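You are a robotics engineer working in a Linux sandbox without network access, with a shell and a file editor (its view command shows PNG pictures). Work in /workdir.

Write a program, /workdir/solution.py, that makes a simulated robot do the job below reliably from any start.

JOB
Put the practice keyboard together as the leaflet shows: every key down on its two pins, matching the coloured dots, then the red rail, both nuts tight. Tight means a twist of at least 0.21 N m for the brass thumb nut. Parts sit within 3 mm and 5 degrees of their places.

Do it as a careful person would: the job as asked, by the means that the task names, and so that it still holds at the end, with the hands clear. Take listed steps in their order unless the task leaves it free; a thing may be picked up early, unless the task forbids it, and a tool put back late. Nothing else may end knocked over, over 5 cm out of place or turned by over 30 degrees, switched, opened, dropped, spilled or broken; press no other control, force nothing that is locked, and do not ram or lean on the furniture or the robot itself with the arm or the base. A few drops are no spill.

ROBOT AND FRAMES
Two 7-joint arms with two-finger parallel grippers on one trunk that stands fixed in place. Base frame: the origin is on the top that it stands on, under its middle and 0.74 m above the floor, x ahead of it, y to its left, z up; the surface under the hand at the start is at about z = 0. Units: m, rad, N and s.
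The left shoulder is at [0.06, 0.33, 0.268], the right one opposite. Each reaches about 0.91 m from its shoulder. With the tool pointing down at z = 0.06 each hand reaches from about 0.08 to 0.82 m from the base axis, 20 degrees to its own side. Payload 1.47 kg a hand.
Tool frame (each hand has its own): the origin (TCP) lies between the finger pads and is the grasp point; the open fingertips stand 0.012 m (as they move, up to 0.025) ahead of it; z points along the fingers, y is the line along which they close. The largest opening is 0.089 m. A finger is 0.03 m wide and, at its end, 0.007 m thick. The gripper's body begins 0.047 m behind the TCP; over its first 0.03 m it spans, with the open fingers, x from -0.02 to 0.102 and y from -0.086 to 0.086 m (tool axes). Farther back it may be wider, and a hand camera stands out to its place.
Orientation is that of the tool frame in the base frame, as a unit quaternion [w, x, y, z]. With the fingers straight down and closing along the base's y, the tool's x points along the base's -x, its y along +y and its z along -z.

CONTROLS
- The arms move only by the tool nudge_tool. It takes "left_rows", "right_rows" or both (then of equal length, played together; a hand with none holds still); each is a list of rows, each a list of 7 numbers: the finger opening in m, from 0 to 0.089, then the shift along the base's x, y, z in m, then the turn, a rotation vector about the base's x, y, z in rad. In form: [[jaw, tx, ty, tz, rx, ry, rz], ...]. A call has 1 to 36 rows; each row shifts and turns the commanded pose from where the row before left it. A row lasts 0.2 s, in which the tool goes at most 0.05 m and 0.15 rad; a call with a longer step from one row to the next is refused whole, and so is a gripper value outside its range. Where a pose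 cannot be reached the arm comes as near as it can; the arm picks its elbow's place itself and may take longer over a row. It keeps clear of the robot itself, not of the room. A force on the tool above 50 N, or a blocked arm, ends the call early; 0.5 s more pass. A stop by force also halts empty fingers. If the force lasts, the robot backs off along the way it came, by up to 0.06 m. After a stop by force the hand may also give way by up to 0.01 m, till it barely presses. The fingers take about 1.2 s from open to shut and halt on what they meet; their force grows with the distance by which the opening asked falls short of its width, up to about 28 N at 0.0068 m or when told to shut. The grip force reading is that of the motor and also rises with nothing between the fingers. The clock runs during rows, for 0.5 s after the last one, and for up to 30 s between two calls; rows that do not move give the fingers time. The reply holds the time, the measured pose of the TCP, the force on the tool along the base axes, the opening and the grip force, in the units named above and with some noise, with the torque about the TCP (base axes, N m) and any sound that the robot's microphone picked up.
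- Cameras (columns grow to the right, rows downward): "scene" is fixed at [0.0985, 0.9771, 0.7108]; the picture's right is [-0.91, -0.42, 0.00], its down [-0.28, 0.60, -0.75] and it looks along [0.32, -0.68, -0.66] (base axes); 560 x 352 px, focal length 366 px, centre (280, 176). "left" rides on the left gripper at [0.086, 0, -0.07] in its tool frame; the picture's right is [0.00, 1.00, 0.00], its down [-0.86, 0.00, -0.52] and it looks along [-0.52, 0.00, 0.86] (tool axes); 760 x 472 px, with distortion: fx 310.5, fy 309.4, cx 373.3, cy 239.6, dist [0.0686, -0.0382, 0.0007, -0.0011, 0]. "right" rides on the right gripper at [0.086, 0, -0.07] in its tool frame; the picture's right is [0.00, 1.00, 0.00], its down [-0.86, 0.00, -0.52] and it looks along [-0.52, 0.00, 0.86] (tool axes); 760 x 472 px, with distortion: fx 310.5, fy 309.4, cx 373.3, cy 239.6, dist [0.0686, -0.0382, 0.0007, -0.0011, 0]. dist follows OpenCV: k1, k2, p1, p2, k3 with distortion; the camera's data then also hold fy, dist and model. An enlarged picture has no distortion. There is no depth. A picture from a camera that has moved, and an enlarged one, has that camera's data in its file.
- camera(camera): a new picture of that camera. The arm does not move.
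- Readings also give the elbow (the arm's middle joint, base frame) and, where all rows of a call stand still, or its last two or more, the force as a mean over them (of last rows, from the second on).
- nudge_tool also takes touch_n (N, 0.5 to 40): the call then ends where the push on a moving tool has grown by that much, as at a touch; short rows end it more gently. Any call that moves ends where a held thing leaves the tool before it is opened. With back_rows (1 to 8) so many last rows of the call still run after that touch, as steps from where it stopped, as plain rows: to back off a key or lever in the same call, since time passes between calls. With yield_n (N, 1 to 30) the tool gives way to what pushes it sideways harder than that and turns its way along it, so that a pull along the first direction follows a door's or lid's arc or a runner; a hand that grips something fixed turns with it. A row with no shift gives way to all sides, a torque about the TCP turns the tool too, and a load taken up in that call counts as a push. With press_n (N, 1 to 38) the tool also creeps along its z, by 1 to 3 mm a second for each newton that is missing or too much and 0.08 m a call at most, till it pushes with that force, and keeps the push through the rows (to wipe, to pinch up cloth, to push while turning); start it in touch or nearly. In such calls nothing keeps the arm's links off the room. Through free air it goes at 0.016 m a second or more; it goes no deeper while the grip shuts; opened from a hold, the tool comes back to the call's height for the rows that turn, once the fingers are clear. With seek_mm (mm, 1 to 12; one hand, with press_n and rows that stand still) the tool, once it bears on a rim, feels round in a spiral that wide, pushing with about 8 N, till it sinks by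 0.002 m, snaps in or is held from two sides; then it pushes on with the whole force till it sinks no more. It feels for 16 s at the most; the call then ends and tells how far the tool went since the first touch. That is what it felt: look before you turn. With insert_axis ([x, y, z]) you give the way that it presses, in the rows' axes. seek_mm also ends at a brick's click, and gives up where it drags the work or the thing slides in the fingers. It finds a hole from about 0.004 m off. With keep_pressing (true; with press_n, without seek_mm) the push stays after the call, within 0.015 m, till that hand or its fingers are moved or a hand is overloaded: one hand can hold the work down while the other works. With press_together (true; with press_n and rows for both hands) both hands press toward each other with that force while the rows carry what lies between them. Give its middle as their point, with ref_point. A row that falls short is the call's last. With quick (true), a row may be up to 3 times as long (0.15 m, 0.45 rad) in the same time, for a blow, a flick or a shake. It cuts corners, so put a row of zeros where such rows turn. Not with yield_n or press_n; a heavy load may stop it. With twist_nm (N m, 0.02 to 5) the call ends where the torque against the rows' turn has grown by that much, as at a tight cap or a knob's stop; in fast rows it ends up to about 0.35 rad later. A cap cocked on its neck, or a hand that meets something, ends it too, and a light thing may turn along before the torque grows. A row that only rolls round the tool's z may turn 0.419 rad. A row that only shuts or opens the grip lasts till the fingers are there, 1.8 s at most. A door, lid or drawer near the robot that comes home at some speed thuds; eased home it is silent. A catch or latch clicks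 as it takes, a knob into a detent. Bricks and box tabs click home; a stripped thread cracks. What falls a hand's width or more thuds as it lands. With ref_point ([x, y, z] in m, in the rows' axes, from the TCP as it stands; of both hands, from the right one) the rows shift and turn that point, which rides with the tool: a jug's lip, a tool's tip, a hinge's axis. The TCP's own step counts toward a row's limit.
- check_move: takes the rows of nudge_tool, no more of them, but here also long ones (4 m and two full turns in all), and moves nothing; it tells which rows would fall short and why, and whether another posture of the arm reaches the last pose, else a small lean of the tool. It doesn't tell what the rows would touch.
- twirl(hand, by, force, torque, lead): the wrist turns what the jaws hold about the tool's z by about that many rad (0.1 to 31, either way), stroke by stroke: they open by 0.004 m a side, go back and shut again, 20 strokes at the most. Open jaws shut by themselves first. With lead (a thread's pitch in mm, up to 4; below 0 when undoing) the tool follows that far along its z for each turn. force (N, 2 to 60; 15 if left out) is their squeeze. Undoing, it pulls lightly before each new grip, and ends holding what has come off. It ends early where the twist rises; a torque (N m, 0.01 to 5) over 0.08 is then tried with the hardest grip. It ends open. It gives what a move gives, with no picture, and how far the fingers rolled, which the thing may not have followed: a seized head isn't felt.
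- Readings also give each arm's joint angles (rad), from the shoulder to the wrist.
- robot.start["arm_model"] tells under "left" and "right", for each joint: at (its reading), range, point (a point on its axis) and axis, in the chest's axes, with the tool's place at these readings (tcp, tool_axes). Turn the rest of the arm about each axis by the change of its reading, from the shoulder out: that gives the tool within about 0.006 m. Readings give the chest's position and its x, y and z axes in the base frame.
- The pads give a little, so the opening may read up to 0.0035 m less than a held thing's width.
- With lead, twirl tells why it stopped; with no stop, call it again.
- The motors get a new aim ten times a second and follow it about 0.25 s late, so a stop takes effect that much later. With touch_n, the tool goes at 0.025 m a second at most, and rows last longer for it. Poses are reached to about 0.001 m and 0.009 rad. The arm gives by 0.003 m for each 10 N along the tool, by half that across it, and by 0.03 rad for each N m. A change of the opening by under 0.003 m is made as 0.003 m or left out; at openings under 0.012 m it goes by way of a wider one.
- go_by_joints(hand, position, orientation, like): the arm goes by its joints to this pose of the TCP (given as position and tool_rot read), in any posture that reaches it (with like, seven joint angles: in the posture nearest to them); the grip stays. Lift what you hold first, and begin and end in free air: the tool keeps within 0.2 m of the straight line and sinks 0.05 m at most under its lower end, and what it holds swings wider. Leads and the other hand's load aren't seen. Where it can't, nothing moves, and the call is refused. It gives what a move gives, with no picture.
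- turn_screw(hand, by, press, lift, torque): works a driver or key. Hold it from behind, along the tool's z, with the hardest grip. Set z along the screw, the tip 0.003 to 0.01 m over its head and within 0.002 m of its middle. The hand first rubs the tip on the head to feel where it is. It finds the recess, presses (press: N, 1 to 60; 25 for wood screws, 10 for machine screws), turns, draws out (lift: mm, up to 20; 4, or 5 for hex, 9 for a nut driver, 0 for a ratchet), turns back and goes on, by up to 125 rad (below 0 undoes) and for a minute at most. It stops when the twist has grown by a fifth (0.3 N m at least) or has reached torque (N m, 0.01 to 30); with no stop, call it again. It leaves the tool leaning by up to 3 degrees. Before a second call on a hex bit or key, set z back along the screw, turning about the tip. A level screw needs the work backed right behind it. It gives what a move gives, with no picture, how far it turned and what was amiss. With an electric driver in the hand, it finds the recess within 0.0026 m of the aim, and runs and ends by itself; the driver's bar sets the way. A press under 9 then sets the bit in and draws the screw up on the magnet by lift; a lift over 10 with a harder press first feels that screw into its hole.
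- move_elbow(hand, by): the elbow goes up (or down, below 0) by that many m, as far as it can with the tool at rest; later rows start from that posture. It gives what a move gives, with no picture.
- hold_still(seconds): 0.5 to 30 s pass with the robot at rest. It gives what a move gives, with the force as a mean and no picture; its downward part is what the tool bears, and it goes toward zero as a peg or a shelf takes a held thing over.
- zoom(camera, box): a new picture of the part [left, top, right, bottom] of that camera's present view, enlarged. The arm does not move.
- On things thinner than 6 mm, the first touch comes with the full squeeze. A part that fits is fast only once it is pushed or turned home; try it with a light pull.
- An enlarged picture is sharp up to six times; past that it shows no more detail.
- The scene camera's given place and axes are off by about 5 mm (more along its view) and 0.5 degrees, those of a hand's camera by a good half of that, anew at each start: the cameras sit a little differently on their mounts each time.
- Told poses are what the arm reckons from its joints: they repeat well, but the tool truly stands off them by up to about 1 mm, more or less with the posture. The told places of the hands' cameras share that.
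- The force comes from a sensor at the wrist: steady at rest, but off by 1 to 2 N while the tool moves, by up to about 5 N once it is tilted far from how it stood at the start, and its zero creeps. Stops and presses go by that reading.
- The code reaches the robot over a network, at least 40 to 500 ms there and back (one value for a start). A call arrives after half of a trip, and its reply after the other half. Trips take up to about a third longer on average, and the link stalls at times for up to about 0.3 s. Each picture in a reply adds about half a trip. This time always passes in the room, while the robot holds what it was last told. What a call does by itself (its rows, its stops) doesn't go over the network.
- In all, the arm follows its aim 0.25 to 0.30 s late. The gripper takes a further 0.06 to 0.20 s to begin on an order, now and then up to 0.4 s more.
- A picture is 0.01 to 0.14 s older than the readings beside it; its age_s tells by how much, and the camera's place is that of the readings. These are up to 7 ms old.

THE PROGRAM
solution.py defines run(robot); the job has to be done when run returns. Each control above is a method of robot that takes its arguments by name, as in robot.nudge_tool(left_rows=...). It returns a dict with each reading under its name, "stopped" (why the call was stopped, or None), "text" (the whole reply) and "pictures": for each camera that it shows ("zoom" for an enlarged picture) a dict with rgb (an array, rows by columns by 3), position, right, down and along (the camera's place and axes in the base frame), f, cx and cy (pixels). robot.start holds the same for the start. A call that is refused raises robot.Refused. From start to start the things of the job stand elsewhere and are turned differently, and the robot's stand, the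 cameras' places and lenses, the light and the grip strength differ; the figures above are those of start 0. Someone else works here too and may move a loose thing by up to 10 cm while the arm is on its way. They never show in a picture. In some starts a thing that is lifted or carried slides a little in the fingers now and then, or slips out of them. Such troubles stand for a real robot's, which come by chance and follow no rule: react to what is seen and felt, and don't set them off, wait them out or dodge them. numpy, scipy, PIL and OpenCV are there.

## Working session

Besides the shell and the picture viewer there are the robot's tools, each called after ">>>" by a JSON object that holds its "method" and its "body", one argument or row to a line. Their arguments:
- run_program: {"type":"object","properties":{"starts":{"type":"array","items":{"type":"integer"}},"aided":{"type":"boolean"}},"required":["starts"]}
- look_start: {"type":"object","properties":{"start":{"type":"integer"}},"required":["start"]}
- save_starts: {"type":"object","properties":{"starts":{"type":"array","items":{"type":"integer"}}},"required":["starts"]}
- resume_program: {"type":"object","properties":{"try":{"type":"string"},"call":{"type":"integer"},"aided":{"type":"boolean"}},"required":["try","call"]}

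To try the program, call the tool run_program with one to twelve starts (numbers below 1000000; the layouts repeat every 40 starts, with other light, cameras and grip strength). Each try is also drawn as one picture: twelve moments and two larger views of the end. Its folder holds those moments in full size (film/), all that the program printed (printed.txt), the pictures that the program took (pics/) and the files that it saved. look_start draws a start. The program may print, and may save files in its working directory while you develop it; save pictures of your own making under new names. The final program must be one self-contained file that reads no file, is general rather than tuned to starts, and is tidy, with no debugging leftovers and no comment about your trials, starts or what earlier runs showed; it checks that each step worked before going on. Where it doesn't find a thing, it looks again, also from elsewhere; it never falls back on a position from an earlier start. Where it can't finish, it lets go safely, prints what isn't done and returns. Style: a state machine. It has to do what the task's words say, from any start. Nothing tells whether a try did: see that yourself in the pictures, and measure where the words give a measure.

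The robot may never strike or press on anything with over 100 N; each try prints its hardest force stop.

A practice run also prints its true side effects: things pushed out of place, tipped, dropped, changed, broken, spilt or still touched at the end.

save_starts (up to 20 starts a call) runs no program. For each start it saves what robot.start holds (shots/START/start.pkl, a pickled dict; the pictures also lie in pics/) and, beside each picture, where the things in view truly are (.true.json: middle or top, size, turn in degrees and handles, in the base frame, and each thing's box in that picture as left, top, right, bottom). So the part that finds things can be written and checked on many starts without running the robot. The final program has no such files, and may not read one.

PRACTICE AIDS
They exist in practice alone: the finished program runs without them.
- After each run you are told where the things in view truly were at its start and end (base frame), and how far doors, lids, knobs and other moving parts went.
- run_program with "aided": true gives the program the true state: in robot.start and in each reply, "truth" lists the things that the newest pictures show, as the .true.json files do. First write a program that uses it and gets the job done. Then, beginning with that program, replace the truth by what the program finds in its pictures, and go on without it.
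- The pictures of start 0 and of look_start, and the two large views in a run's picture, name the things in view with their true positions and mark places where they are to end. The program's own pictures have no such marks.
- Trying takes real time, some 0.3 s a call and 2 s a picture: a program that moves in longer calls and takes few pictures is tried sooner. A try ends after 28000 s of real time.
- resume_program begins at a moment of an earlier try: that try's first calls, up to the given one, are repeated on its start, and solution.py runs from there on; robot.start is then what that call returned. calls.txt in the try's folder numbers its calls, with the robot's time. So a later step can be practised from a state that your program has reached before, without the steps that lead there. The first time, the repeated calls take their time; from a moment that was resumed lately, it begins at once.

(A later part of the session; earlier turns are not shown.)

>>> {"method": "run_program", "body": {
  "starts": [200,201,202,203,204,205,206,207,208,209]
}}

```text
start 200: the program ran to its end; ended at 676 s after 329 calls; force stops 0; side effects: none; picture: runs/071_start200/film.png
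truly, at the start (base frame, m): key frame middle [0.411, 0.094, 0.042], turned -94.0 degrees; white c key middle [0.483, -0.362, 0.011], turned 99.0 degrees; white d key middle [0.375, 0.323, 0.011], turned -89.0 degrees; white e key middle [0.382, -0.067, 0.011], turned -90.0 degrees; white f key middle [0.42, -0.282, 0.011], turned -88.0 degrees; white g key middle [0.39, 0.244, 0.011], turned -90.0 degrees; white a key middle [0.386, -0.165, 0.011], turned -91.0 degrees; white b key middle [0.302, 0.547, 0.011], turned -115.0 degrees; white top c key middle [0.39, 0.425, 0.011], turned -90.0 degrees; black key middle [0.398, 0.278, 0.017], turned -91.0 degrees; black key middle [0.367, 0.373, 0.017], turned -92.0 degrees; black key middle [0.416, 0.458, 0.017], turned -90.0 degrees; black key middle [0.462, -0.109, 0.017], turned -89.0 degrees; black key middle [0.188, -0.209, 0.017], turned 94.0 degrees; key stop rail middle [0.177, 0.101, 0.007], turned 88.0 degrees; brass thumb nut middle [0.133, 0.146, 0.008], turned -93.0 degrees
truly, at the end (base frame, m): key frame middle [0.411, 0.094, 0.042], turned -94.0 degrees; white c key middle [0.422, 0.175, 0.042], turned -94.0 degrees; white d key middle [0.219, -0.039, 0.011], turned -94.0 degrees; white e key middle [0.382, -0.067, 0.011], turned -90.0 degrees; white f key middle [0.42, -0.282, 0.011], turned -88.0 degrees; white g key middle [0.39, 0.244, 0.011], turned -90.0 degrees; white a key middle [0.386, -0.165, 0.011], turned -91.0 degrees; white b key middle [0.302, 0.547, 0.011], turned -115.0 degrees; white top c key middle [0.39, 0.425, 0.011], turned -90.0 degrees; black key middle [0.398, 0.278, 0.017], turned -91.0 degrees; black key middle [0.367, 0.373, 0.017], turned -92.0 degrees; black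 key middle [0.416, 0.458, 0.017], turned -90.0 degrees; black key middle [0.462, -0.109, 0.017], turned -89.0 degrees; black key middle [0.188, -0.209, 0.017], turned 94.0 degrees; key stop rail middle [0.177, 0.101, 0.007], turned 88.0 degrees; brass thumb nut middle [0.133, 0.146, 0.008], turned -93.0 degrees
While fitting white key C, a part has slipped out of the right hand.
Not done: white key D
Not done: white key E
Not done: white key F
Not done: white key G
Not done: white key A
Not done: white key B
Not done: white key top C
Not done: black key 1
Not done: black key 2
Not done: black key 3
Not done: black key 4
Not done: black key 5
Not done: red rail
Not done: thumb nut 1
Not done: thumb nut 2

start 201: the program ran to its end; ended at 1593 s after 722 calls; force stops 0; side effects: none; picture: runs/071_start201/film.png
truly, at the start (base frame, m): key frame middle [0.402, 0.09, 0.042], turned -90.0 degrees; white c key middle [0.128, -0.058, 0.011], turned -175.0 degrees; white d key middle [0.375, 0.329, 0.011], turned -90.0 degrees; white e key middle [0.365, -0.065, 0.011], turned -87.0 degrees; white f key middle [0.32, -0.328, 0.011], turned -110.0 degrees; white g key middle [0.304, 0.242, 0.011], turned -94.0 degrees; white a key middle [0.459, -0.188, 0.011], turned 96.0 degrees; white b key middle [0.331, 0.537, 0.011], turned -104.0 degrees; white top c key middle [0.39, 0.415, 0.011], turned -90.0 degrees; black key middle [0.416, 0.287, 0.017], turned -90.0 degrees; black key middle [0.393, 0.37, 0.017], turned -94.0 degrees; black key middle [0.398, 0.461, 0.017], turned -88.0 degrees; black key middle [0.481, -0.126, 0.017], turned -89.0 degrees; black key middle [0.408, -0.243, 0.017], turned -91.0 degrees; key stop rail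 middle [0.18, 0.083, 0.007], turned -90.0 degrees; brass thumb nut middle [0.057, 0.177, 0.008], turned 43.0 degrees
truly, at the end (base frame, m): key frame middle [0.402, 0.09, 0.042], turned -90.0 degrees; white c key middle [0.408, 0.172, 0.042], turned -90.0 degrees; white d key middle [0.408, 0.149, 0.042], turned -90.0 degrees; white e key middle [0.408, 0.126, 0.042], turned -90.0 degrees; white f key middle [0.407, 0.102, 0.042], turned -90.0 degrees; white g key middle [0.408, 0.078, 0.042], turned -90.0 degrees; white a key middle [0.408, 0.055, 0.042], turned -90.0 degrees; white b key middle [0.408, 0.031, 0.042], turned -90.0 degrees; white top c key middle [0.408, 0.008, 0.042], turned -90.0 degrees; black key middle [0.433, 0.163, 0.048], turned -90.0 degrees; black key middle [0.432, 0.135, 0.048], turned -90.0 degrees; black key middle [0.433, 0.094, 0.048], turned -90.0 degrees; black key middle [0.433, 0.067, 0.048], turned -90.0 degrees; black key middle [0.433, 0.04, 0.048], turned -90.0 degrees; key stop rail middle [0.482, 0.091, 0.064], turned -90.0 degrees; brass thumb nut middle [0.482, -0.014, 0.079], turned 55.0 degrees
While fitting black key 5, a part has slipped out of the right hand.
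While fitting red rail, a part has slipped out of the left hand.

start 202: the program ran to its end; ended at 1398 s after 669 calls; force stops 0; side effects: none; picture: runs/071_start202/film.png
truly, at the start (base frame, m): key frame middle [0.488, -0.014, 0.042], turned 87.0 degrees; white c key middle [0.346, -0.305, 0.011], turned -90.0 degrees; white d key middle [0.366, 0.228, 0.011], turned -88.0 degrees; white e key middle [0.37, -0.171, 0.011], turned -89.0 degrees; white f key middle [0.55, -0.397, 0.011], turned 84.0 degrees; white g key middle [0.386, 0.14, 0.011], turned -87.0 degrees; white a key middle [0.372, -0.245, 0.011], turned -90.0 degrees; white b key middle [0.197, 0.443, 0.011], turned -96.0 degrees; white top c key middle [0.39, 0.315, 0.011], turned -90.0 degrees; black key middle [0.416, 0.187, 0.017], turned -90.0 degrees; black key middle [0.283, 0.272, 0.017], turned 91.0 degrees; black key middle [0.355, 0.366, 0.017], turned -99.0 degrees; black key middle [0.415, -0.207, 0.017], turned -90.0 degrees; black key middle [0.415, -0.341, 0.017], turned -90.0 degrees; key stop rail middle [0.116, 0.059, 0.007], turned 73.0 degrees; brass thumb nut middle [0.295, -0.112, 0.008], turned -121.0 degrees
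truly, at the end (base frame, m): key frame middle [0.488, -0.014, 0.042], turned 87.0 degrees; white c key middle [0.478, -0.095, 0.042], turned 87.0 degrees; white d key middle [0.479, -0.072, 0.042], turned 87.0 degrees; white e key middle [0.48, -0.048, 0.042], turned 87.0 degrees; white f key middle [0.482, -0.025, 0.042], turned 87.0 degrees; white g key middle [0.482, -0.002, 0.042], turned 87.0 degrees; white a key middle [0.484, 0.022, 0.042], turned 87.0 degrees; white b key middle [0.484, 0.045, 0.042], turned 87.0 degrees; white top c key middle [0.486, 0.069, 0.042], turned 87.0 degrees; black key middle [0.456, -0.016, 0.048], turned 87.0 degrees; black key middle [0.459, 0.038, 0.048], turned 87.0 degrees; black key middle [0.457, 0.012, 0.048], turned 87.0 degrees; black key middle [0.453, -0.085, 0.048], turned 87.0 degrees; black key middle [0.454, -0.056, 0.048], turned 87.0 degrees; key stop rail middle [0.408, -0.009, 0.064], turned -93.0 degrees; brass thumb nut middle [0.413, 0.094, 0.079], turned -90.0 degrees

start 203: the program ran to its end; ended at 1628 s after 766 calls; force stops 0; side effects: none; picture: runs/071_start203/film.png
truly, at the start (base frame, m): key frame middle [0.36, 0.033, 0.042], turned -88.0 degrees; white c key middle [0.444, -0.266, 0.011], turned -93.0 degrees; white d key middle [0.318, 0.28, 0.011], turned -93.0 degrees; white e key middle [0.34, -0.114, 0.011], turned -90.0 degrees; white f key middle [0.334, -0.315, 0.011], turned -91.0 degrees; white g key middle [0.312, 0.2, 0.011], turned -91.0 degrees; white a key middle [0.385, -0.216, 0.011], turned -90.0 degrees; white b key middle [0.334, 0.444, 0.011], turned -90.0 degrees; white top c key middle [0.324, 0.367, 0.011], turned -93.0 degrees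; black key middle [0.366, 0.237, 0.017], turned -90.0 degrees; black key middle [0.366, 0.323, 0.017], turned -90.0 degrees; black key middle [0.366, 0.408, 0.017], turned -90.0 degrees; black key middle [0.433, -0.151, 0.017], turned 88.0 degrees; black key middle [0.309, -0.39, 0.017], turned -98.0 degrees; key stop rail middle [0.159, -0.008, 0.007], turned -92.0 degrees; leaflet middle [0.589, 0.402, 0.133], turned -89.0 degrees
truly, at the end (base frame, m): key frame middle [0.36, 0.033, 0.042], turned -88.0 degrees; white c key middle [0.362, 0.115, 0.042], turned -88.0 degrees; white d key middle [0.363, 0.092, 0.042], turned -88.0 degrees; white e key middle [0.364, 0.069, 0.042], turned -88.0 degrees; white f key middle [0.365, 0.045, 0.042], turned -88.0 degrees; white g key middle [0.365, 0.022, 0.042], turned -88.0 degrees; white a key middle [0.366, -0.002, 0.042], turned -88.0 degrees; white b key middle [0.368, -0.025, 0.042], turned -88.0 degrees; white top c key middle [0.369, -0.049, 0.042], turned -88.0 degrees; black key middle [0.387, 0.108, 0.048], turned -87.0 degrees; black key middle [0.389, 0.079, 0.048], turned -88.0 degrees; black key middle [0.391, 0.038, 0.048], turned -88.0 degrees; black key middle [0.393, -0.015, 0.048], turned -88.0 degrees; black key middle [0.391, 0.011, 0.048], turned -88.0 degrees; key stop rail middle [0.44, 0.036, 0.064], turned 93.0 degrees; brass thumb nut middle [0.444, -0.067, 0.079], turned -129.0 degrees

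start 204: the program ran to its end; ended at 1597 s after 713 calls; force stops 0; side effects: none; picture: runs/071_start204/film.png
truly, at the start (base frame, m): key frame middle [0.429, 0.104, 0.042], turned -90.0 degrees; white c key middle [0.308, -0.219, 0.011], turned -95.0 degrees; white d key middle [0.356, 0.367, 0.011], turned -89.0 degrees; white e key middle [0.427, -0.057, 0.011], turned -84.0 degrees; white f key middle [0.513, -0.317, 0.011], turned -90.0 degrees; white g key middle [0.39, 0.244, 0.011], turned -90.0 degrees; white a key middle [0.404, -0.157, 0.011], turned -92.0 degrees; white b key middle [0.39, 0.501, 0.011], turned -90.0 degrees; white top c key middle [0.172, 0.356, 0.011], turned -174.0 degrees; black key middle [0.411, 0.312, 0.017], turned -89.0 degrees; black key middle [0.364, 0.545, 0.017], turned 90.0 degrees; black key middle [0.404, 0.434, 0.017], turned -90.0 degrees; black key middle [0.415, -0.107, 0.017], turned -90.0 degrees; black key middle [0.132, -0.041, 0.017], turned -162.0 degrees; key stop rail middle [0.22, 0.088, 0.007], turned -90.0 degrees; brass thumb nut middle [0.168, 0.123, 0.008], turned 81.0 degrees
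truly, at the end (base frame, m): key frame middle [0.429, 0.104, 0.042], turned -90.0 degrees; white c key middle [0.434, 0.186, 0.042], turned -90.0 degrees; white d key middle [0.434, 0.163, 0.042], turned -90.0 degrees; white e key middle [0.434, 0.139, 0.042], turned -90.0 degrees; white f key middle [0.434, 0.116, 0.042], turned -90.0 degrees; white g key middle [0.434, 0.092, 0.042], turned -90.0 degrees; white a key middle [0.434, 0.069, 0.042], turned -90.0 degrees; white b key middle [0.434, 0.045, 0.042], turned -90.0 degrees; white top c key middle [0.434, 0.022, 0.042], turned -90.0 degrees; black key middle [0.459, 0.177, 0.048], turned -90.0 degrees; black key middle [0.459, 0.107, 0.048], turned -90.0 degrees; black key middle [0.459, 0.149, 0.048], turned -90.0 degrees; black key middle [0.46, 0.081, 0.048], turned -90.0 degrees; black key middle [0.46, 0.054, 0.048], turned -90.0 degrees; key stop rail middle [0.509, 0.105, 0.064], turned -90.0 degrees; brass thumb nut middle [0.509, 0.208, 0.079], turned 115.0 degrees

start 205: the program ran to its end; ended at 1803 s after 791 calls; force stops 0; side effects: none; picture: runs/071_start205/film.png
truly, at the start (base frame, m): key frame middle [0.453, -0.1, 0.042], turned 92.0 degrees; white c key middle [0.382, -0.547, 0.011], turned -83.0 degrees; white d key middle [0.371, 0.135, 0.011], turned -89.0 degrees; white e key middle [0.35, -0.252, 0.011], turned -92.0 degrees; white f key middle [0.433, -0.48, 0.011], turned -90.0 degrees; white g key middle [0.39, 0.044, 0.011], turned -90.0 degrees; white a key middle [0.331, -0.382, 0.011], turned -87.0 degrees; white b key middle [0.337, 0.329, 0.011], turned -104.0 degrees; white top c key middle [0.379, 0.215, 0.011], turned -94.0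 degrees; black key middle [0.384, 0.095, 0.017], turned -88.0 degrees; black key middle [0.416, 0.173, 0.017], turned -90.0 degrees; black key middle [0.416, 0.258, 0.017], turned -90.0 degrees; black key middle [0.348, -0.323, 0.017], turned -96.0 degrees; black key middle [0.413, -0.428, 0.017], turned -86.0 degrees; key stop rail middle [0.154, -0.1, 0.007], turned 177.0 degrees; brass thumb nut middle [0.119, 0.183, 0.008], turned -161.0 degrees
truly, at the end (base frame, m): key frame middle [0.453, -0.1, 0.042], turned 92.0 degrees; white c key middle [0.45, -0.182, 0.042], turned 92.0 degrees; white d key middle [0.45, -0.159, 0.042], turned 92.0 degrees; white e key middle [0.448, -0.135, 0.042], turned 92.0 degrees; white f key middle [0.448, -0.112, 0.042], turned 92.0 degrees; white g key middle [0.447, -0.089, 0.042], turned 92.0 degrees; white a key middle [0.446, -0.065, 0.042], turned 92.0 degrees; white b key middle [0.445, -0.042, 0.042], turned 92.0 degrees; white top c key middle [0.444, -0.018, 0.042], turned 92.0 degrees; black key middle [0.423, -0.105, 0.048], turned 92.0 degrees; black key middle [0.42, -0.077, 0.048], turned 92.0 degrees; black key middle [0.42, -0.051, 0.048], turned 92.0 degrees; black key middle [0.424, -0.174, 0.048], turned 92.0 degrees; black key middle [0.424, -0.146, 0.048], turned 92.0 degrees; key stop rail middle [0.374, -0.103, 0.064], turned -88.0 degrees; brass thumb nut middle [0.376, -0.207, 0.079], turned 5.0 degrees

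start 206: the program ran to its end; ended at 1734 s after 807 calls; force stops 0; side effects: none; picture: runs/071_start206/film.png
truly, at the start (base frame, m): key frame middle [0.477, 0.037, 0.042], turned -90.0 degrees; white c key middle [0.499, -0.215, 0.011], turned -94.0 degrees; white d key middle [0.371, 0.521, 0.011], turned -88.0 degrees; white e key middle [0.388, -0.11, 0.011], turned -89.0 degrees; white f key middle [0.497, -0.34, 0.011], turned -96.0 degrees; white g key middle [0.389, 0.193, 0.011], turned -90.0 degrees; white b key middle [0.39, 0.451, 0.011], turned -90.0 degrees; white top c key middle [0.389, 0.365, 0.011], turned -92.0 degrees; black key middle [0.385, 0.245, 0.017], turned -81.0 degrees; black key middle [0.395, 0.321, 0.017], turned -93.0 degrees; black key middle [0.416, 0.408, 0.017], turned -90.0 degrees; black key middle [0.38, -0.148, 0.017], turned -89.0 degrees; black key middle [0.422, -0.279, 0.017], turned -93.0 degrees; key stop rail middle [0.184, 0.122, 0.007], turned -91.0 degrees; brass thumb nut middle [0.243, 0.237, 0.008], turned 171.0 degrees; brass thumb nut middle [0.192, -0.166, 0.008], turned -82.0 degrees
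truly, at the end (base frame, m): key frame middle [0.477, 0.037, 0.042], turned -90.0 degrees; white c key middle [0.482, 0.119, 0.042], turned -89.0 degrees; white d key middle [0.483, 0.096, 0.042], turned -89.0 degrees; white e key middle [0.482, 0.073, 0.042], turned -90.0 degrees; white f key middle [0.483, 0.049, 0.042], turned -90.0 degrees; white g key middle [0.482, 0.026, 0.042], turned -89.0 degrees; white a key middle [0.483, 0.002, 0.042], turned -89.0 degrees; white b key middle [0.483, -0.022, 0.042], turned -90.0 degrees; white top c key middle [0.483, -0.045, 0.042], turned -89.0 degrees; black key middle [0.507, 0.111, 0.048], turned -90.0 degrees; black key middle [0.508, 0.014, 0.048], turned -90.0 degrees; black key middle [0.508, 0.082, 0.048], turned -89.0 degrees; black key middle [0.508, 0.041, 0.048], turned -89.0 degrees; black key middle [0.509, -0.013, 0.048], turned -89.0 degrees; key stop rail middle [0.557, 0.037, 0.064], turned -89.0 degrees; brass thumb nut middle [0.558, -0.066, 0.079], turned -163.0 degrees
While fitting black key 2, a part has slipped out of the left hand.
While fitting thumb nut 2, a part has slipped out of the right hand.

start 207: the program ran to its end; ended at 1775 s after 782 calls; force stops 0; side effects: none; picture: runs/071_start207/film.png
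truly, at the start (base frame, m): key frame middle [0.381, -0.097, 0.042], turned -91.0 degrees; white c key middle [0.41, -0.39, 0.011], turned -91.0 degrees; white d key middle [0.385, 0.121, 0.011], turned -91.0 degrees; white e key middle [0.42, -0.265, 0.011], turned -89.0 degrees; white f key middle [0.384, -0.517, 0.011], turned 80.0 degrees; white g key middle [0.39, 0.044, 0.011], turned -90.0 degrees; white a key middle [0.39, -0.35, 0.011], turned -90.0 degrees; white b key middle [0.331, 0.309, 0.011], turned 89.0 degrees; white top c key middle [0.386, 0.232, 0.011], turned -100.0 degrees; black key middle [0.416, 0.087, 0.017], turned -90.0 degrees; black key middle [0.399, 0.167, 0.017], turned -93.0 degrees; black key middle [0.371, 0.395, 0.017], turned -98.0 degrees; black key middle [0.412, -0.31, 0.017], turned -92.0 degrees; black key middle [0.444, -0.436, 0.017], turned -92.0 degrees; key stop rail middle [0.127, 0.129, 0.007], turned 77.0 degrees; brass thumb nut middle [0.183, -0.171, 0.008], turned -148.0 degrees
truly, at the end (base frame, m): key frame middle [0.381, -0.097, 0.042], turned -91.0 degrees; white c key middle [0.388, -0.015, 0.042], turned -91.0 degrees; white d key middle [0.388, -0.039, 0.042], turned -91.0 degrees; white e key middle [0.387, -0.062, 0.042], turned -91.0 degrees; white f key middle [0.387, -0.086, 0.042], turned -91.0 degrees; white g key middle [0.387, -0.11, 0.042], turned -91.0 degrees; white a key middle [0.386, -0.133, 0.042], turned -91.0 degrees; white b key middle [0.386, -0.156, 0.042], turned -91.0 degrees; white top c key middle [0.385, -0.18, 0.042], turned -91.0 degrees; black key middle [0.411, -0.094, 0.048], turned -91.0 degrees; black key middle [0.412, -0.122, 0.048], turned -91.0 degrees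; black key middle [0.412, -0.148, 0.048], turned -91.0 degrees; black key middle [0.413, -0.025, 0.048], turned -91.0 degrees; black key middle [0.412, -0.054, 0.048], turned -91.0 degrees; key stop rail middle [0.461, -0.099, 0.064], turned 89.0 degrees; brass thumb nut middle [0.459, -0.203, 0.079], turned 109.0 degrees
While fitting black key 3, a part has slipped out of the left hand.
While fitting black key 4, a part has slipped out of the left hand.
While fitting black key 4, a part has slipped out of the left hand.
While fitting thumb nut 2, a part has slipped out of the right hand.

start 208: the program ran to its end; ended at 1506 s after 660 calls; force stops 0; side effects: none; picture: runs/071_start208/film.png
truly, at the start (base frame, m): key frame middle [0.417, -0.112, 0.042], turned -92.0 degrees; white c key middle [0.307, -0.397, 0.011], turned -89.0 degrees; white d key middle [0.373, 0.129, 0.011], turned -93.0 degrees; white e key middle [0.409, -0.26, 0.011], turned -91.0 degrees; white f key middle [0.481, -0.576, 0.011], turned 78.0 degrees; white g key middle [0.384, 0.041, 0.011], turned -93.0 degrees; white a key middle [0.386, -0.347, 0.011], turned -88.0 degrees; white b key middle [0.373, 0.316, 0.011], turned -89.0 degrees; white top c key middle [0.387, 0.197, 0.011], turned -81.0 degrees; black key middle [0.416, 0.087, 0.017], turned -90.0 degrees; black key middle [0.112, 0.14, 0.017], turned 152.0 degrees; black key middle [0.416, 0.258, 0.017], turned -90.0 degrees; black key middle [0.415, -0.307, 0.017], turned -90.0 degrees; black key middle [0.412, -0.472, 0.017], turned -70.0 degrees; key stop rail middle [0.202, -0.189, 0.007], turned -86.0 degrees; brass thumb nut middle [0.125, -0.053, 0.008], turned 67.0 degrees
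truly, at the end (base frame, m): key frame middle [0.417, -0.112, 0.042], turned -92.0 degrees; white c key middle [0.426, -0.031, 0.042], turned -92.0 degrees; white d key middle [0.424, -0.054, 0.042], turned -92.0 degrees; white e key middle [0.424, -0.077, 0.042], turned -92.0 degrees; white f key middle [0.423, -0.101, 0.042], turned -92.0 degrees; white g key middle [0.422, -0.125, 0.042], turned -92.0 degrees; white a key middle [0.422, -0.148, 0.042], turned -92.0 degrees; white b key middle [0.421, -0.171, 0.042], turned -92.0 degrees; white top c key middle [0.42, -0.195, 0.042], turned -92.0 degrees; black key middle [0.447, -0.137, 0.048], turned -92.0 degrees; black key middle [0.45, -0.069, 0.048], turned -92.0 degrees; black key middle [0.446, -0.163, 0.048], turned -92.0 degrees; black key middle [0.45, -0.041, 0.048], turned -92.0 degrees; black key middle [0.448, -0.11, 0.048], turned -92.0 degrees; key stop rail middle [0.498, -0.115, 0.064], turned 88.0 degrees; brass thumb nut middle [0.494, -0.219, 0.079], turned -131.0 degrees

start 209: the program ran to its end; ended at 1544 s after 708 calls; force stops 0; side effects: none; picture: runs/071_start209/film.png
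truly, at the start (base frame, m): key frame middle [0.401, 0.084, 0.042], turned -89.0 degrees; white c key middle [0.408, -0.196, 0.011], turned -90.0 degrees; white d key middle [0.331, 0.352, 0.011], turned 90.0 degrees; white e key middle [0.366, -0.068, 0.011], turned -90.0 degrees; white f key middle [0.441, -0.285, 0.011], turned -91.0 degrees; white g key middle [0.363, 0.233, 0.011], turned -88.0 degrees; white a key middle [0.352, -0.347, 0.011], turned -83.0 degrees; white b key middle [0.331, 0.501, 0.011], turned -94.0 degrees; white top c key middle [0.384, 0.402, 0.011], turned -93.0 degrees; black key middle [0.384, 0.29, 0.017], turned -92.0 degrees; black key middle [0.34, 0.597, 0.017], turned -76.0 degrees; black key middle [0.363, 0.451, 0.017], turned -86.0 degrees; black key middle [0.448, -0.107, 0.017], turned -89.0 degrees; black key middle [0.416, -0.243, 0.017], turned -91.0 degrees; key stop rail middle [0.155, 0.084, 0.007], turned 73.0 degrees; brass thumb nut middle [0.161, 0.255, 0.008], turned -166.0 degrees
truly, at the end (base frame, m): key frame middle [0.401, 0.084, 0.042], turned -88.0 degrees; white c key middle [0.405, 0.166, 0.042], turned -88.0 degrees; white d key middle [0.405, 0.143, 0.042], turned -88.0 degrees; white e key middle [0.406, 0.12, 0.042], turned -88.0 degrees; white f key middle [0.406, 0.096, 0.042], turned -88.0 degrees; white g key middle [0.407, 0.072, 0.042], turned -89.0 degrees; white a key middle [0.408, 0.049, 0.042], turned -88.0 degrees; white b key middle [0.408, 0.026, 0.042], turned -88.0 degrees; white top c key middle [0.408, 0.002, 0.042], turned -88.0 degrees; black key middle [0.43, 0.157, 0.048], turned -89.0 degrees; black key middle [0.433, 0.088, 0.048], turned -88.0 degrees; black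 key middle [0.43, 0.129, 0.048], turned -89.0 degrees; black key middle [0.433, 0.062, 0.048], turned -88.0 degrees; black key middle [0.433, 0.035, 0.048], turned -88.0 degrees; key stop rail middle [0.48, 0.086, 0.064], turned 92.0 degrees; brass thumb nut middle [0.484, -0.018, 0.079], turned 27.0 degrees
```

View /workdir/runs/071_start200/film.png

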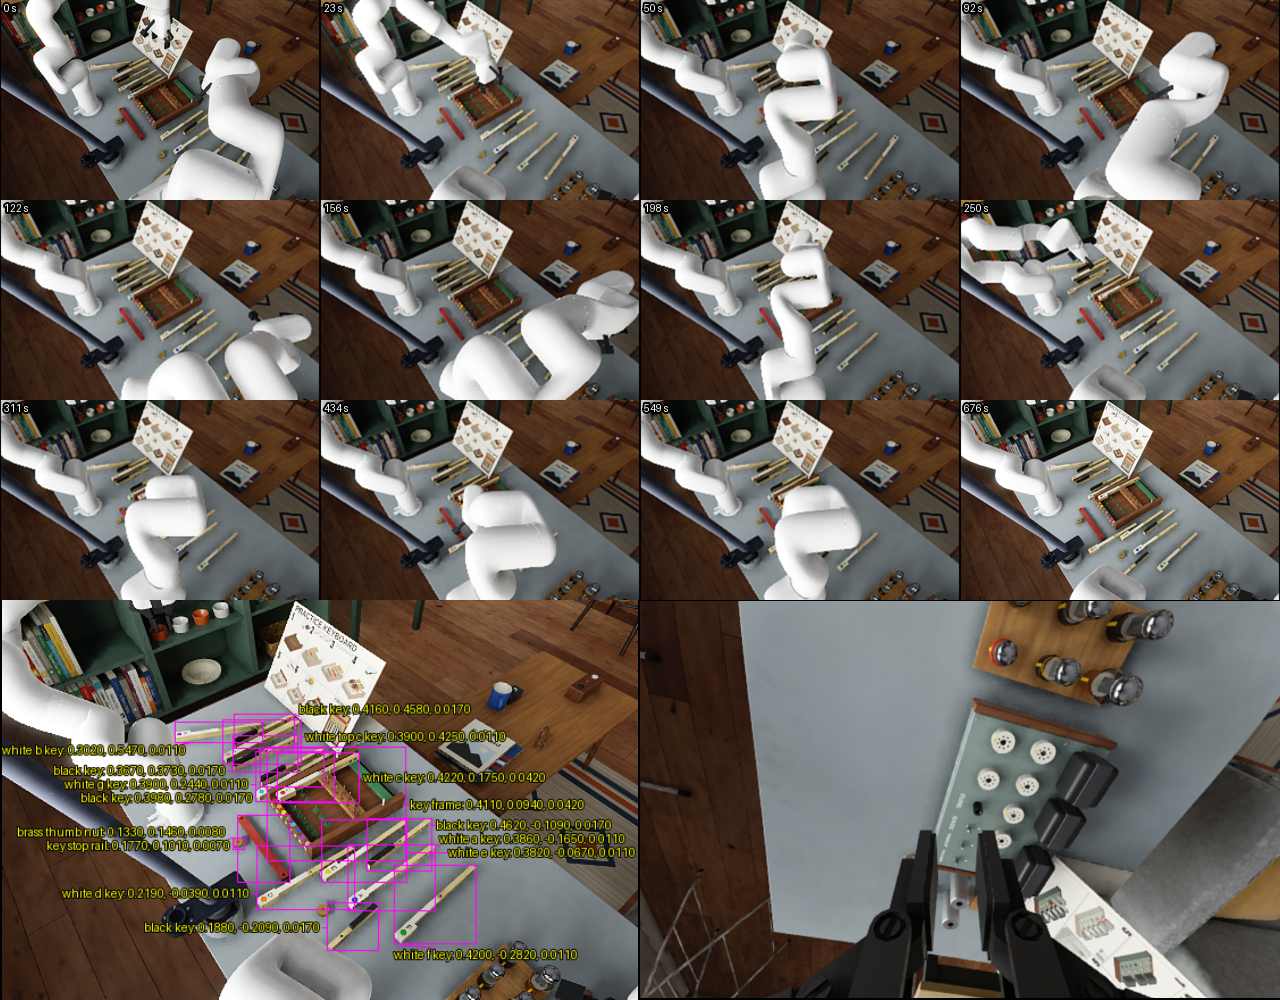

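```bash
cd /workdir; ls runs/071_start200/pics | grep png | tr '\n' ' '; echo; awk '{printf "%s:%s:%s ", $1,$2,substr($4,1,3)}' runs/071_start200/calls.txt; echo; cat mkresume.py; cat x_log.py; cat mont.py
```

```text
000_left.png 000_right.png 000_scene.png 001_left.png 002_right.png 009_left.png 012_left.png 014_left.png 017_left.png 019_left.png 022_left.png 024_left.png 026_left.png 035_right.png 037_right.png 039_right.png 042_right.png 044_right.png 047_right.png 049_right.png 056_right.png 058_right.png 061_right.png 063_right.png 066_right.png 074_left.png 076_left.png 079_left.png 081_left.png 084_left.png 089_right.png 093_right.png 103_right.png 105_right.png 107_right.png 110_right.png 113_right.png 120_right.png 126_right.png 129_right.png 131_right.png 136_right.png 143_left.png 150_left.png 158_left.png 162_left.png 172_left.png 185_right.png 194_right.png 202_right.png 212_right.png 220_right.png 230_right.png 237_right.png 247_right.png 255_right.png 264_right.png 272_right.png 281_right.png 289_right.png 299_right.png 306_right.png 316_right.png 323_right.png 333_right.png 340_right.png 350_right.png 357_right.png 367_right.png 
1:0.1:cam 2:0.4:cam 3:1.7:nud 4:3.2:nud 5:6.9:nud 6:7.8:go_ 7:10.1:nud 8:10.3:cam 9:12.6:nud 10:12.7:cam 11:15.7:nud 12:15.8:cam 13:18.0:nud 14:18.1:cam 15:20.4:nud 16:20.6:cam 17:23.3:nud 18:23.4:cam 19:25.2:nud 20:25.4:cam 21:28.1:nud 22:28.2:cam 23:30.0:nud 24:31.5:nud 25:35.4:nud 26:36.6:go_ 27:43.2:nud 28:43.4:cam 29:45.5:nud 30:45.6:cam 31:47.7:nud 32:47.8:cam 33:50.2:nud 34:50.4:cam 35:53.1:nud 36:53.4:cam 37:55.3:nud 38:55.4:cam 39:58.1:nud 40:58.2:cam 41:60.5:nud 42:63.3:nud 43:65.3:go_ 44:70.5:nud 45:70.7:cam 46:74.7:nud 47:74.8:cam 48:78.3:nud 49:78.5:cam 50:82.7:nud 51:82.8:cam 52:86.3:nud 53:86.4:cam 54:90.7:nud 55:91.9:go_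 56:94.9:nud 57:96.2:go_ 58:100.0:nud 59:100.1:cam 60:103.9:nud 61:104.0:cam 62:107.7:nud 63:107.8:cam 64:111.8:nud 65:111.9:cam 66:115.2:nud 67:115.3:cam 68:118.2:nud 69:119.3:go_ 70:122.0:nud 71:122.1:cam 72:126.2:nud 73:131.1:nud 74:131.2:cam 75:134.8:nud 76:136.3:nud 77:137.6:nud 78:138.6:nud 79:140.1:nud 80:141.4:nud 81:146.0:nud 82:146.2:cam 83:149.1:nud 84:149.2:cam 85:152.4:nud 86:152.5:cam 87:155.5:nud 88:155.6:cam 89:167.6:nud 90:167.7:cam 91:169.7:nud 92:171.6:nud 93:173.6:go_ 94:176.7:nud 95:181.6:nud 96:181.7:cam 97:185.3:nud 98:186.8:nud 99:188.2:nud 100:196.3:nud 101:196.4:cam 102:198.4:nud 103:198.5:cam 104:200.9:nud 105:201.1:cam 106:202.5:nud 107:204.0:nud 108:205.1:nud 109:206.8:nud 110:206.9:cam 111:209.2:nud 112:210.6:nud 113:215.9:nud 114:217.2:go_ 115:219.9:nud 116:220.0:cam 117:222.1:nud 118:223.6:nud 119:225.1:go_ 120:227.1:nud 121:231.9:nud 122:232.1:cam 123:235.7:nud 124:237.2:nud 125:238.6:nud 126:240.1:nud 127:241.4:nud 128:243.8:nud 129:243.9:cam 130:245.4:che 131:250.1:nud 132:250.3:cam 133:251.6:che 134:253.1:nud 135:258.0:nud 136:261.4:nud 137:262.9:nud 138:264.4:nud 139:264.9:che 140:268.1:nud 141:268.2:cam 142:274.8:nud 143:276.1:nud 144:277.6:nud 145:278.9:nud 146:283.3:nud 147:285.8:nud 148:288.1:go_ 149:292.8:nud 150:294.0:go_ 151:298.3:nud 152:298.4:cam 153:302.1:nud 154:306.9:nud 155:310.5:nud 156:312.0:nud 157:313.5:nud 158:314.0:che 159:315.5:nud 160:315.6:cam 161:322.0:nud 162:323.5:nud 163:325.0:nud 164:326.2:nud 165:328.3:che 166:333.6:nud 167:333.7:cam 168:335.1:che 169:340.4:nud 170:345.3:nud 171:348.8:nud 172:350.5:nud 173:351.9:nud 174:352.4:che 175:353.5:nud 176:353.6:cam 177:360.1:nud 178:361.4:nud 179:362.9:nud 180:364.2:nud 181:366.2:che 182:367.7:nud 183:367.8:cam 184:369.3:che 185:370.8:nud 186:375.7:nud 187:379.2:nud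 188:380.7:nud 189:382.2:nud 190:382.7:che 191:388.4:nud 192:388.5:cam 193:394.9:nud 194:396.2:nud 195:397.7:nud 196:398.9:nud 197:401.3:che 198:403.2:nud 199:403.3:cam 200:404.9:che 201:406.8:nud 202:411.7:nud 203:415.2:nud 204:416.6:nud 205:418.1:nud 206:418.6:che 207:424.3:nud 208:424.4:cam 209:430.8:nud 210:432.1:nud 211:433.6:nud 212:434.8:nud 213:437.0:che 214:439.0:nud 215:439.2:cam 216:440.6:che 217:442.1:nud 218:447.0:nud 219:450.5:nud 220:451.9:nud 221:453.4:nud 222:453.9:che 223:455.0:nud 224:455.1:cam 225:461.5:nud 226:463.0:nud 227:464.4:nud 228:465.7:nud 229:467.8:che 230:469.3:nud 231:469.4:cam 232:471.2:che 233:472.7:nud 234:477.5:nud 235:481.0:nud 236:482.5:nud 237:484.0:nud 238:484.5:che 239:485.6:nud 240:485.7:cam 241:492.1:nud 242:493.6:nud 243:495.1:nud 244:496.3:nud 245:498.4:che 246:503.7:nud 247:503.8:cam 248:505.4:che 249:510.7:nud 250:515.6:nud 251:519.0:nud 252:520.5:nud 253:522.0:nud 254:522.5:che 255:523.6:nud 256:523.7:cam 257:530.1:nud 258:531.4:nud 259:532.9:nud 260:534.2:nud 261:536.3:che 262:537.8:nud 263:538.0:cam 264:539.6:che 265:541.0:nud 266:545.9:nud 267:549.4:nud 268:550.9:nud 269:552.3:nud 270:552.8:che 271:553.9:nud 272:554.0:cam 273:560.4:nud 274:561.7:nud 275:563.2:nud 276:564.5:nud 277:566.7:che 278:568.2:nud 279:568.3:cam 280:569.9:che 281:571.6:nud 282:576.5:nud 283:579.9:nud 284:581.4:nud 285:582.9:nud 286:583.4:che 287:584.4:nud 288:584.7:cam 289:591.1:nud 290:592.4:nud 291:593.8:nud 292:595.1:nud 293:597.0:che 294:598.5:nud 295:598.6:cam 296:600.1:che 297:601.6:nud 298:606.5:nud 299:609.9:nud 300:611.4:nud 301:612.9:nud 302:613.4:che 303:619.1:nud 304:619.2:cam 305:625.5:nud 306:626.8:nud 307:628.2:nud 308:629.5:nud 309:631.7:che 310:633.6:nud 311:633.8:cam 312:635.5:che 313:637.4:nud 314:642.3:nud 315:645.8:nud 316:647.2:nud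 317:648.7:nud 318:649.2:che 319:654.9:nud 320:655.0:cam 321:661.5:nud 322:662.7:nud 323:664.2:nud 324:665.5:nud 325:667.6:che 326:669.0:nud 327:670.5:nud 328:674.4:nud 329:675.5:go_ 
"""python3 mkresume.py RUN CALL [extra.py] : solution.py that goes on from a saved state"""
import sys,pickle,zlib,base64,os,subprocess,numpy as np
run,call=sys.argv[1:3]; st=int(run.split('start')[1])%40
f=f'runs/{run}/state{call}.z'
if os.path.exists(f): H=pickle.loads(zlib.decompress(open(f,'rb').read()))
else:
    H=pickle.load(open(f'runs/{run}/hunt{call}.pkl','rb')); F=H['foreign']; field=np.zeros_like(F); field[:104,50:290]=True
    H=dict(loose=[(k,p,.9,.9,100,.9,a) for k,p,a in H['loose']],frame=H['frame'],leads=[H['lead']],fit=H['fit'],foreign=F,viewed=np.ones_like(F),bare=~F,field=field,unfound={},arm='right',mount=H['mount'])
s0=pickle.load(open(f'shots/{st}/start.pkl','rb')); H['model']={k:s0[k] for k in('arm_model','chest position')}
blob=base64.b64encode(zlib.compress(pickle.dumps(H))).decode()
open('x_tmp.py','w').write(open('x_log.py').read()+(open(sys.argv[3]).read() if len(sys.argv)>3 else '')+f'''
import pickle,zlib,base64
def run(robot):
    H=pickle.loads(zlib.decompress(base64.b64decode("{blob}")))
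    r=Counting(robot); r.start=dict(robot.hold_still(seconds=.5),**H['model']); CUR.append(r); A=Assembly(r); CUR.append(A); t=time.time()
    A.frame,A.leads,A.foreign,A.viewed,A.bare,A.field,A.unfound=H['frame'],H['leads'],H['foreign'],H['viewed'],H['bare'],H['field'],Counter(H['unfound'])
    A.foreign=A.foreign&~within(TABLE_CELLS[..., :2], (0, -0.35), (0.25, 0.35))
    A.loose=[Sighting(*x) for x in H['loose']]
    for s,f in zip(A.steps,H['fit']): s.fitted=f
    for a in A.arms:
        a.mount_error,a.calibrated=H['mount'][a.name],True
        if a.name==H['arm']: A.arm=a
    first=[1]; o=A.orient
    A.orient=lambda: State.CHOOSE if first and first.pop() else o()
    A.run()
    print('fitted',sum(s.fitted for s in A.steps),{{k[:4]:v for k,v in Counter(SEQ).items()}},f'real {{time.time()-t:.0f}} cpu {{time.process_time():.0f}}')
''')
subprocess.run(['python3','dev.py','x_tmp.py'])

import time
np.set_printoptions(suppress=True,linewidth=200,precision=2)
def f6(T): v=step_between(np.eye(4),T); return "["+" ".join(f"{x*1e3:.1f}" for x in v[:3])+" | "+" ".join(f"{x*1e3:.0f}" for x in v[3:])+"]"
def rpy(T): return np.degrees(Rotation.from_matrix(T[:3,:3]).as_euler('ZYX')).round(0)
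def extra(r): return [l for l in r['text'].split('\n') if not l.startswith(('left_','right_','chest','t:','truth','stops so far','stopped in','left joints','right joints'))]
LOG=open('log.txt','w')
def log(*a): print(*a,file=LOG,flush=True)
class Counting:
    def __init__(s,r): s.r=r; s.n=0; s.p=0; s.start=r.start; s.Refused=r.Refused; s.t=0; s.truth=None; s.grip=0
    def __getattr__(s,name):
        f=getattr(s.r,name)
        def g(**k):
            s.n+=1
            try: out=f(**k)
            except s.Refused as e: log('      ! REFUSED',name,e); raise
            s.t=out.get('t',s.t); s.grip=max(s.grip,out.get('left_gripper_force',0),out.get('right_gripper_force',0))
            if name=='camera':
                s.p+=1; s.truth=out.get('truth')
                for t in s.truth or []:
                    key=(t['name'],tuple(np.round(np.array(t['centre'])*100)),round(t['tilt']/10))
                    if t['tilt']>=3 and key not in SEEN and CUR[1].held is None and 'leaflet' not in t['name']: SEEN.add(key); log('      ? tilted',s.p+2,t['name'],t['centre'],t['yaw'],t['tilt'])
            if name=='check_move' and 'every row is in reach' not in out: log('      ~ check',out['text'][:170].replace('\n',' '))
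            if name=='go_by_joints': log('      ~ joints',np.round(out[k['hand']+'_joint angles'],1))
            if name not in('camera','zoom','check_move') and (extra(out) or out['stopped']): log('      !',s.n,name,(out['stopped'] or '').split('; the comm')[0][:110],[e[:200] for e in extra(out)],np.round(out[CUR[1].arm.name+'_position'],3))
            return out
        return g
def _wrap():
    global refit,detect,search,find_mount_error,find_anyhow
    r0,d0,s0,m0,a0=refit,detect,search,find_mount_error,find_anyhow; quiet=[0]
    def say(w,kind,guess,s): log(f'    p{CUR[0].p+2} {w} {kind} {f6(inverse(guess)@s.pose)} sh {s.share:.2f} e {s.ends:.2f} n {s.count} col {s.colour:.2f}')
    def refit(view,kind,guess,*a,**k):
        s=r0(view,kind,guess,*a,**k)
        if not quiet[0] and k.get('glare',True) and not (SEQ and SEQ[-1] in('locate','hunt','calibrate')): say('fit',kind,guess,s)
        return s
    def search(view,kind,guess,*a,**k):
        quiet[0]+=1; s=s0(view,kind,guess,*a,**k); quiet[0]-=1; (SEQ[-1]=='calibrate' and s.share>.72) or say('search',kind,guess,s); return s
    def find_anyhow(views,kind,points):
        s=a0(views,kind,points); log(f'    p{CUR[0].p+2} anyhow {kind}',(s.middle*1e3).round(0),rpy(s.pose) if kind!='nut' else f'az {np.degrees(np.arctan2(s.pose[1,2],s.pose[0,2])):.0f} tilt {np.degrees(np.arccos(np.clip(s.pose[2,2],-1,1))):.0f}',f'{s.colour:.2f} {s.count:.0f}'); return s
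    def find_mount_error(*a):
        out=m0(*a); log('    mount',out[0]*1e3,f6(out[1]),out[2],len(a[0])); return out
    def detect(view,kind,centre=None,radius=.5,*a,**k):
        quiet[0]+=1; out=d0(view,kind,centre,radius,*a,**k); quiet[0]-=1
        if centre is not None: log(f'    p{CUR[0].p+2} detect {kind}',' ; '.join(f'{f6(s.pose)} {s.share:.2f} {s.count} {s.colour:.2f}' for s in out[:6] if s.share>.4))
        return out
    for st in State:
        def mk(f,name):
            def g(self):
                a=self.arm; SEQ.append(name)
                log(f'{name} call {self.robot.n} t {self.robot.t}',self.step.name,a.name,'elbow z',a.reading('elbow')[2],a.reading('joint angles').round(1))
                if name=='hunt':
                    import pickle; pickle.dump(dict(p=self.robot.p+3,loose=[(s.kind,s.pose,s.astray) for s in self.loose],frame=self.frame,lead=self.leads[-1],fit=[s.fitted for s in self.steps],foreign=self.foreign,mount={b.name:b.mount_error for b in self.arms}),open(f'hunt{self.robot.n}.pkl','wb'))
                if name=='choose':
                    import pickle,zlib; open(f'state{self.robot.n}.z','wb').write(zlib.compress(pickle.dumps(dict(p=self.robot.p+3,loose=[(s.kind,s.pose,s.share,s.ends,s.count,s.colour,s.astray) for s in self.loose],frame=self.frame,leads=self.leads,fit=[s.fitted for s in self.steps],foreign=self.foreign,viewed=self.viewed,bare=self.bare,field=self.field,unfound=self.unfound,arm=self.arm.name,mount={b.name:b.mount_error for b in self.arms}))))
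                n0=self.robot.n
                out=f(self); a=self.arm
                if name=='hunt':
                    H=pickle.load(open(f'hunt{n0}.pkl','rb')); H.update(q=self.robot.p+3,truth=self.robot.truth,found=[(s.kind,s.pose,s.astray) for s in self.loose]); pickle.dump(H,open(f'hunt{n0}.pkl','wb'))
                    for t in self.robot.truth or []:
                        if 'nut' in t['name'] and self.step.kind=='nut': log('      ? truth nut',t['centre'],t['yaw'],t['tilt'])
                if name=='survey': log('    '+' ; '.join(f'{s.kind} {s.pose[0,3]:.3f} {s.pose[1,3]:.3f} {np.degrees(heading(s.pose)):.0f} {s.share:.2f} {s.colour:.2f}' for s in self.loose))
                if name in('survey','hunt'): log('    missing',dict(self.missing()),'astray',[s.kind for s in self.loose if s.astray])
                if name in('choose','locate') and out in(State.LOCATE,State.GRASP,State.PUSH): p=self.plan; g=p.grasp; log(f'    plan {p.part.kind} {p.arm.name} cost {p.cost:.2f} open {p.opening:.4f} w {g.width:.4f} along {g.along:.3f} roll {p.roll} q {g.quarter} left {np.degrees(np.arccos(min(g.lying[2,2],1))) if g.width else 0:.0f} {g.stroke if not g.width else str()}',p.hand[:3,3].round(3)*1e3,rpy(p.hand),'SHIFT' if p.seat is None else '')
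                if name in('lower','grasp','carry','spin','handover','shift'): log('    F',a.reading('force'),a.reading('ft_torque'),'w',a.opening,'held',f6(self.plan.grasp.hand@self.held) if self.held is not None else '',f'short {getattr(self,"short",0)*1e3:.1f}' if name=='lower' else '',out.name)
                if name=='spin': log('    pushes',*PUSH); PUSH.clear()
                if name=='inspect': log('    off',np.abs(self.off[:,:2]).max(0)*1e3,(self.off[:,2].min()*1e3).round(1),(self.off[:,2].max()*1e3).round(1),out.name)
                return out
            return g
        setattr(Assembly,st.name.lower(),mk(getattr(Assembly,st.name.lower()),st.name.lower()))
_follow=Arm.follow
def follow(self,poses,**k):
    ok=_follow(self,poses,**k)
    if 'press_n' in k: log('      ~ stir',f6(inverse(poses[-1])@self.hand),self.reading('force'))
    if 'twist_nm' in k: PUSH.append(int(round(np.linalg.norm(self.reading('force')[:2]))))
    if not ok and not self.reply['stopped'] and 'press_n' not in k and 'follow' not in self.__dict__: log('      ~ miss',self.name,f6(inverse(poses[-1])@self.hand),self.reading('force'))
    return ok
Arm.follow=follow
_wring=Arm.wring
def wring(self,enough):
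    def nut(): return [(t['yaw'],t['centre']) for t in self.robot.r.camera(camera=self.name).get('truth',[]) if 'nut' in t['name']]
    spot=self.hand[:3,3]; z=self.reading('ft_torque')[2]; rows=[]; n0=nut(); f0=self.follow
    def f(*a,**k):
        out=f0(*a,**k); F=self.reading('force'); rows.append(f"{F[2]:.0f}/{np.hypot(*F[:2]):.0f}/{1e3*np.linalg.norm((self.hand[:3,3]-spot)[:2]):.1f}:{100*(self.reading('ft_torque')[2]-z):.0f}"); return out
    self.follow=f; out=_wring(self,enough); del self.follow
    log('    wring',self.name,out,*rows,n0,nut()); return out
Arm.wring=wring
PUSH=[];CUR=[];SEQ=[];SEEN=set()
_wrap()
def run(robot):
    r=Counting(robot); CUR.append(r); A=Assembly(r); CUR.append(A); t=time.time(); A.run()
    print('fitted',sum(s.fitted for s in A.steps),{k[:4]:v for k,v in Counter(SEQ).items()},'grip',r.grip,f'real {time.time()-t:.0f} cpu {time.process_time():.0f}')
import sys,cv2,numpy as np
def mont(files,cols,out,scale=1.0):
    ims=[cv2.imread(f) if isinstance(f,str) else f for f in files]
    h=max(i.shape[0] for i in ims); w=max(i.shape[1] for i in ims)
    rows=(len(ims)+cols-1)//cols
    M=np.zeros((rows*h,cols*w,3),np.uint8)
    for k,i in enumerate(ims):
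        M[k//cols*h:k//cols*h+i.shape[0],k%cols*w:k%cols*w+i.shape[1]]=i
    if scale!=1: M=cv2.resize(M,None,fx=scale,fy=scale,interpolation=cv2.INTER_CUBIC if scale>1 else cv2.INTER_AREA)
    cv2.imwrite(out,M)
if __name__=='__main__':
    mont(sys.argv[4:],int(sys.argv[2]),sys.argv[1],float(sys.argv[3]))
```

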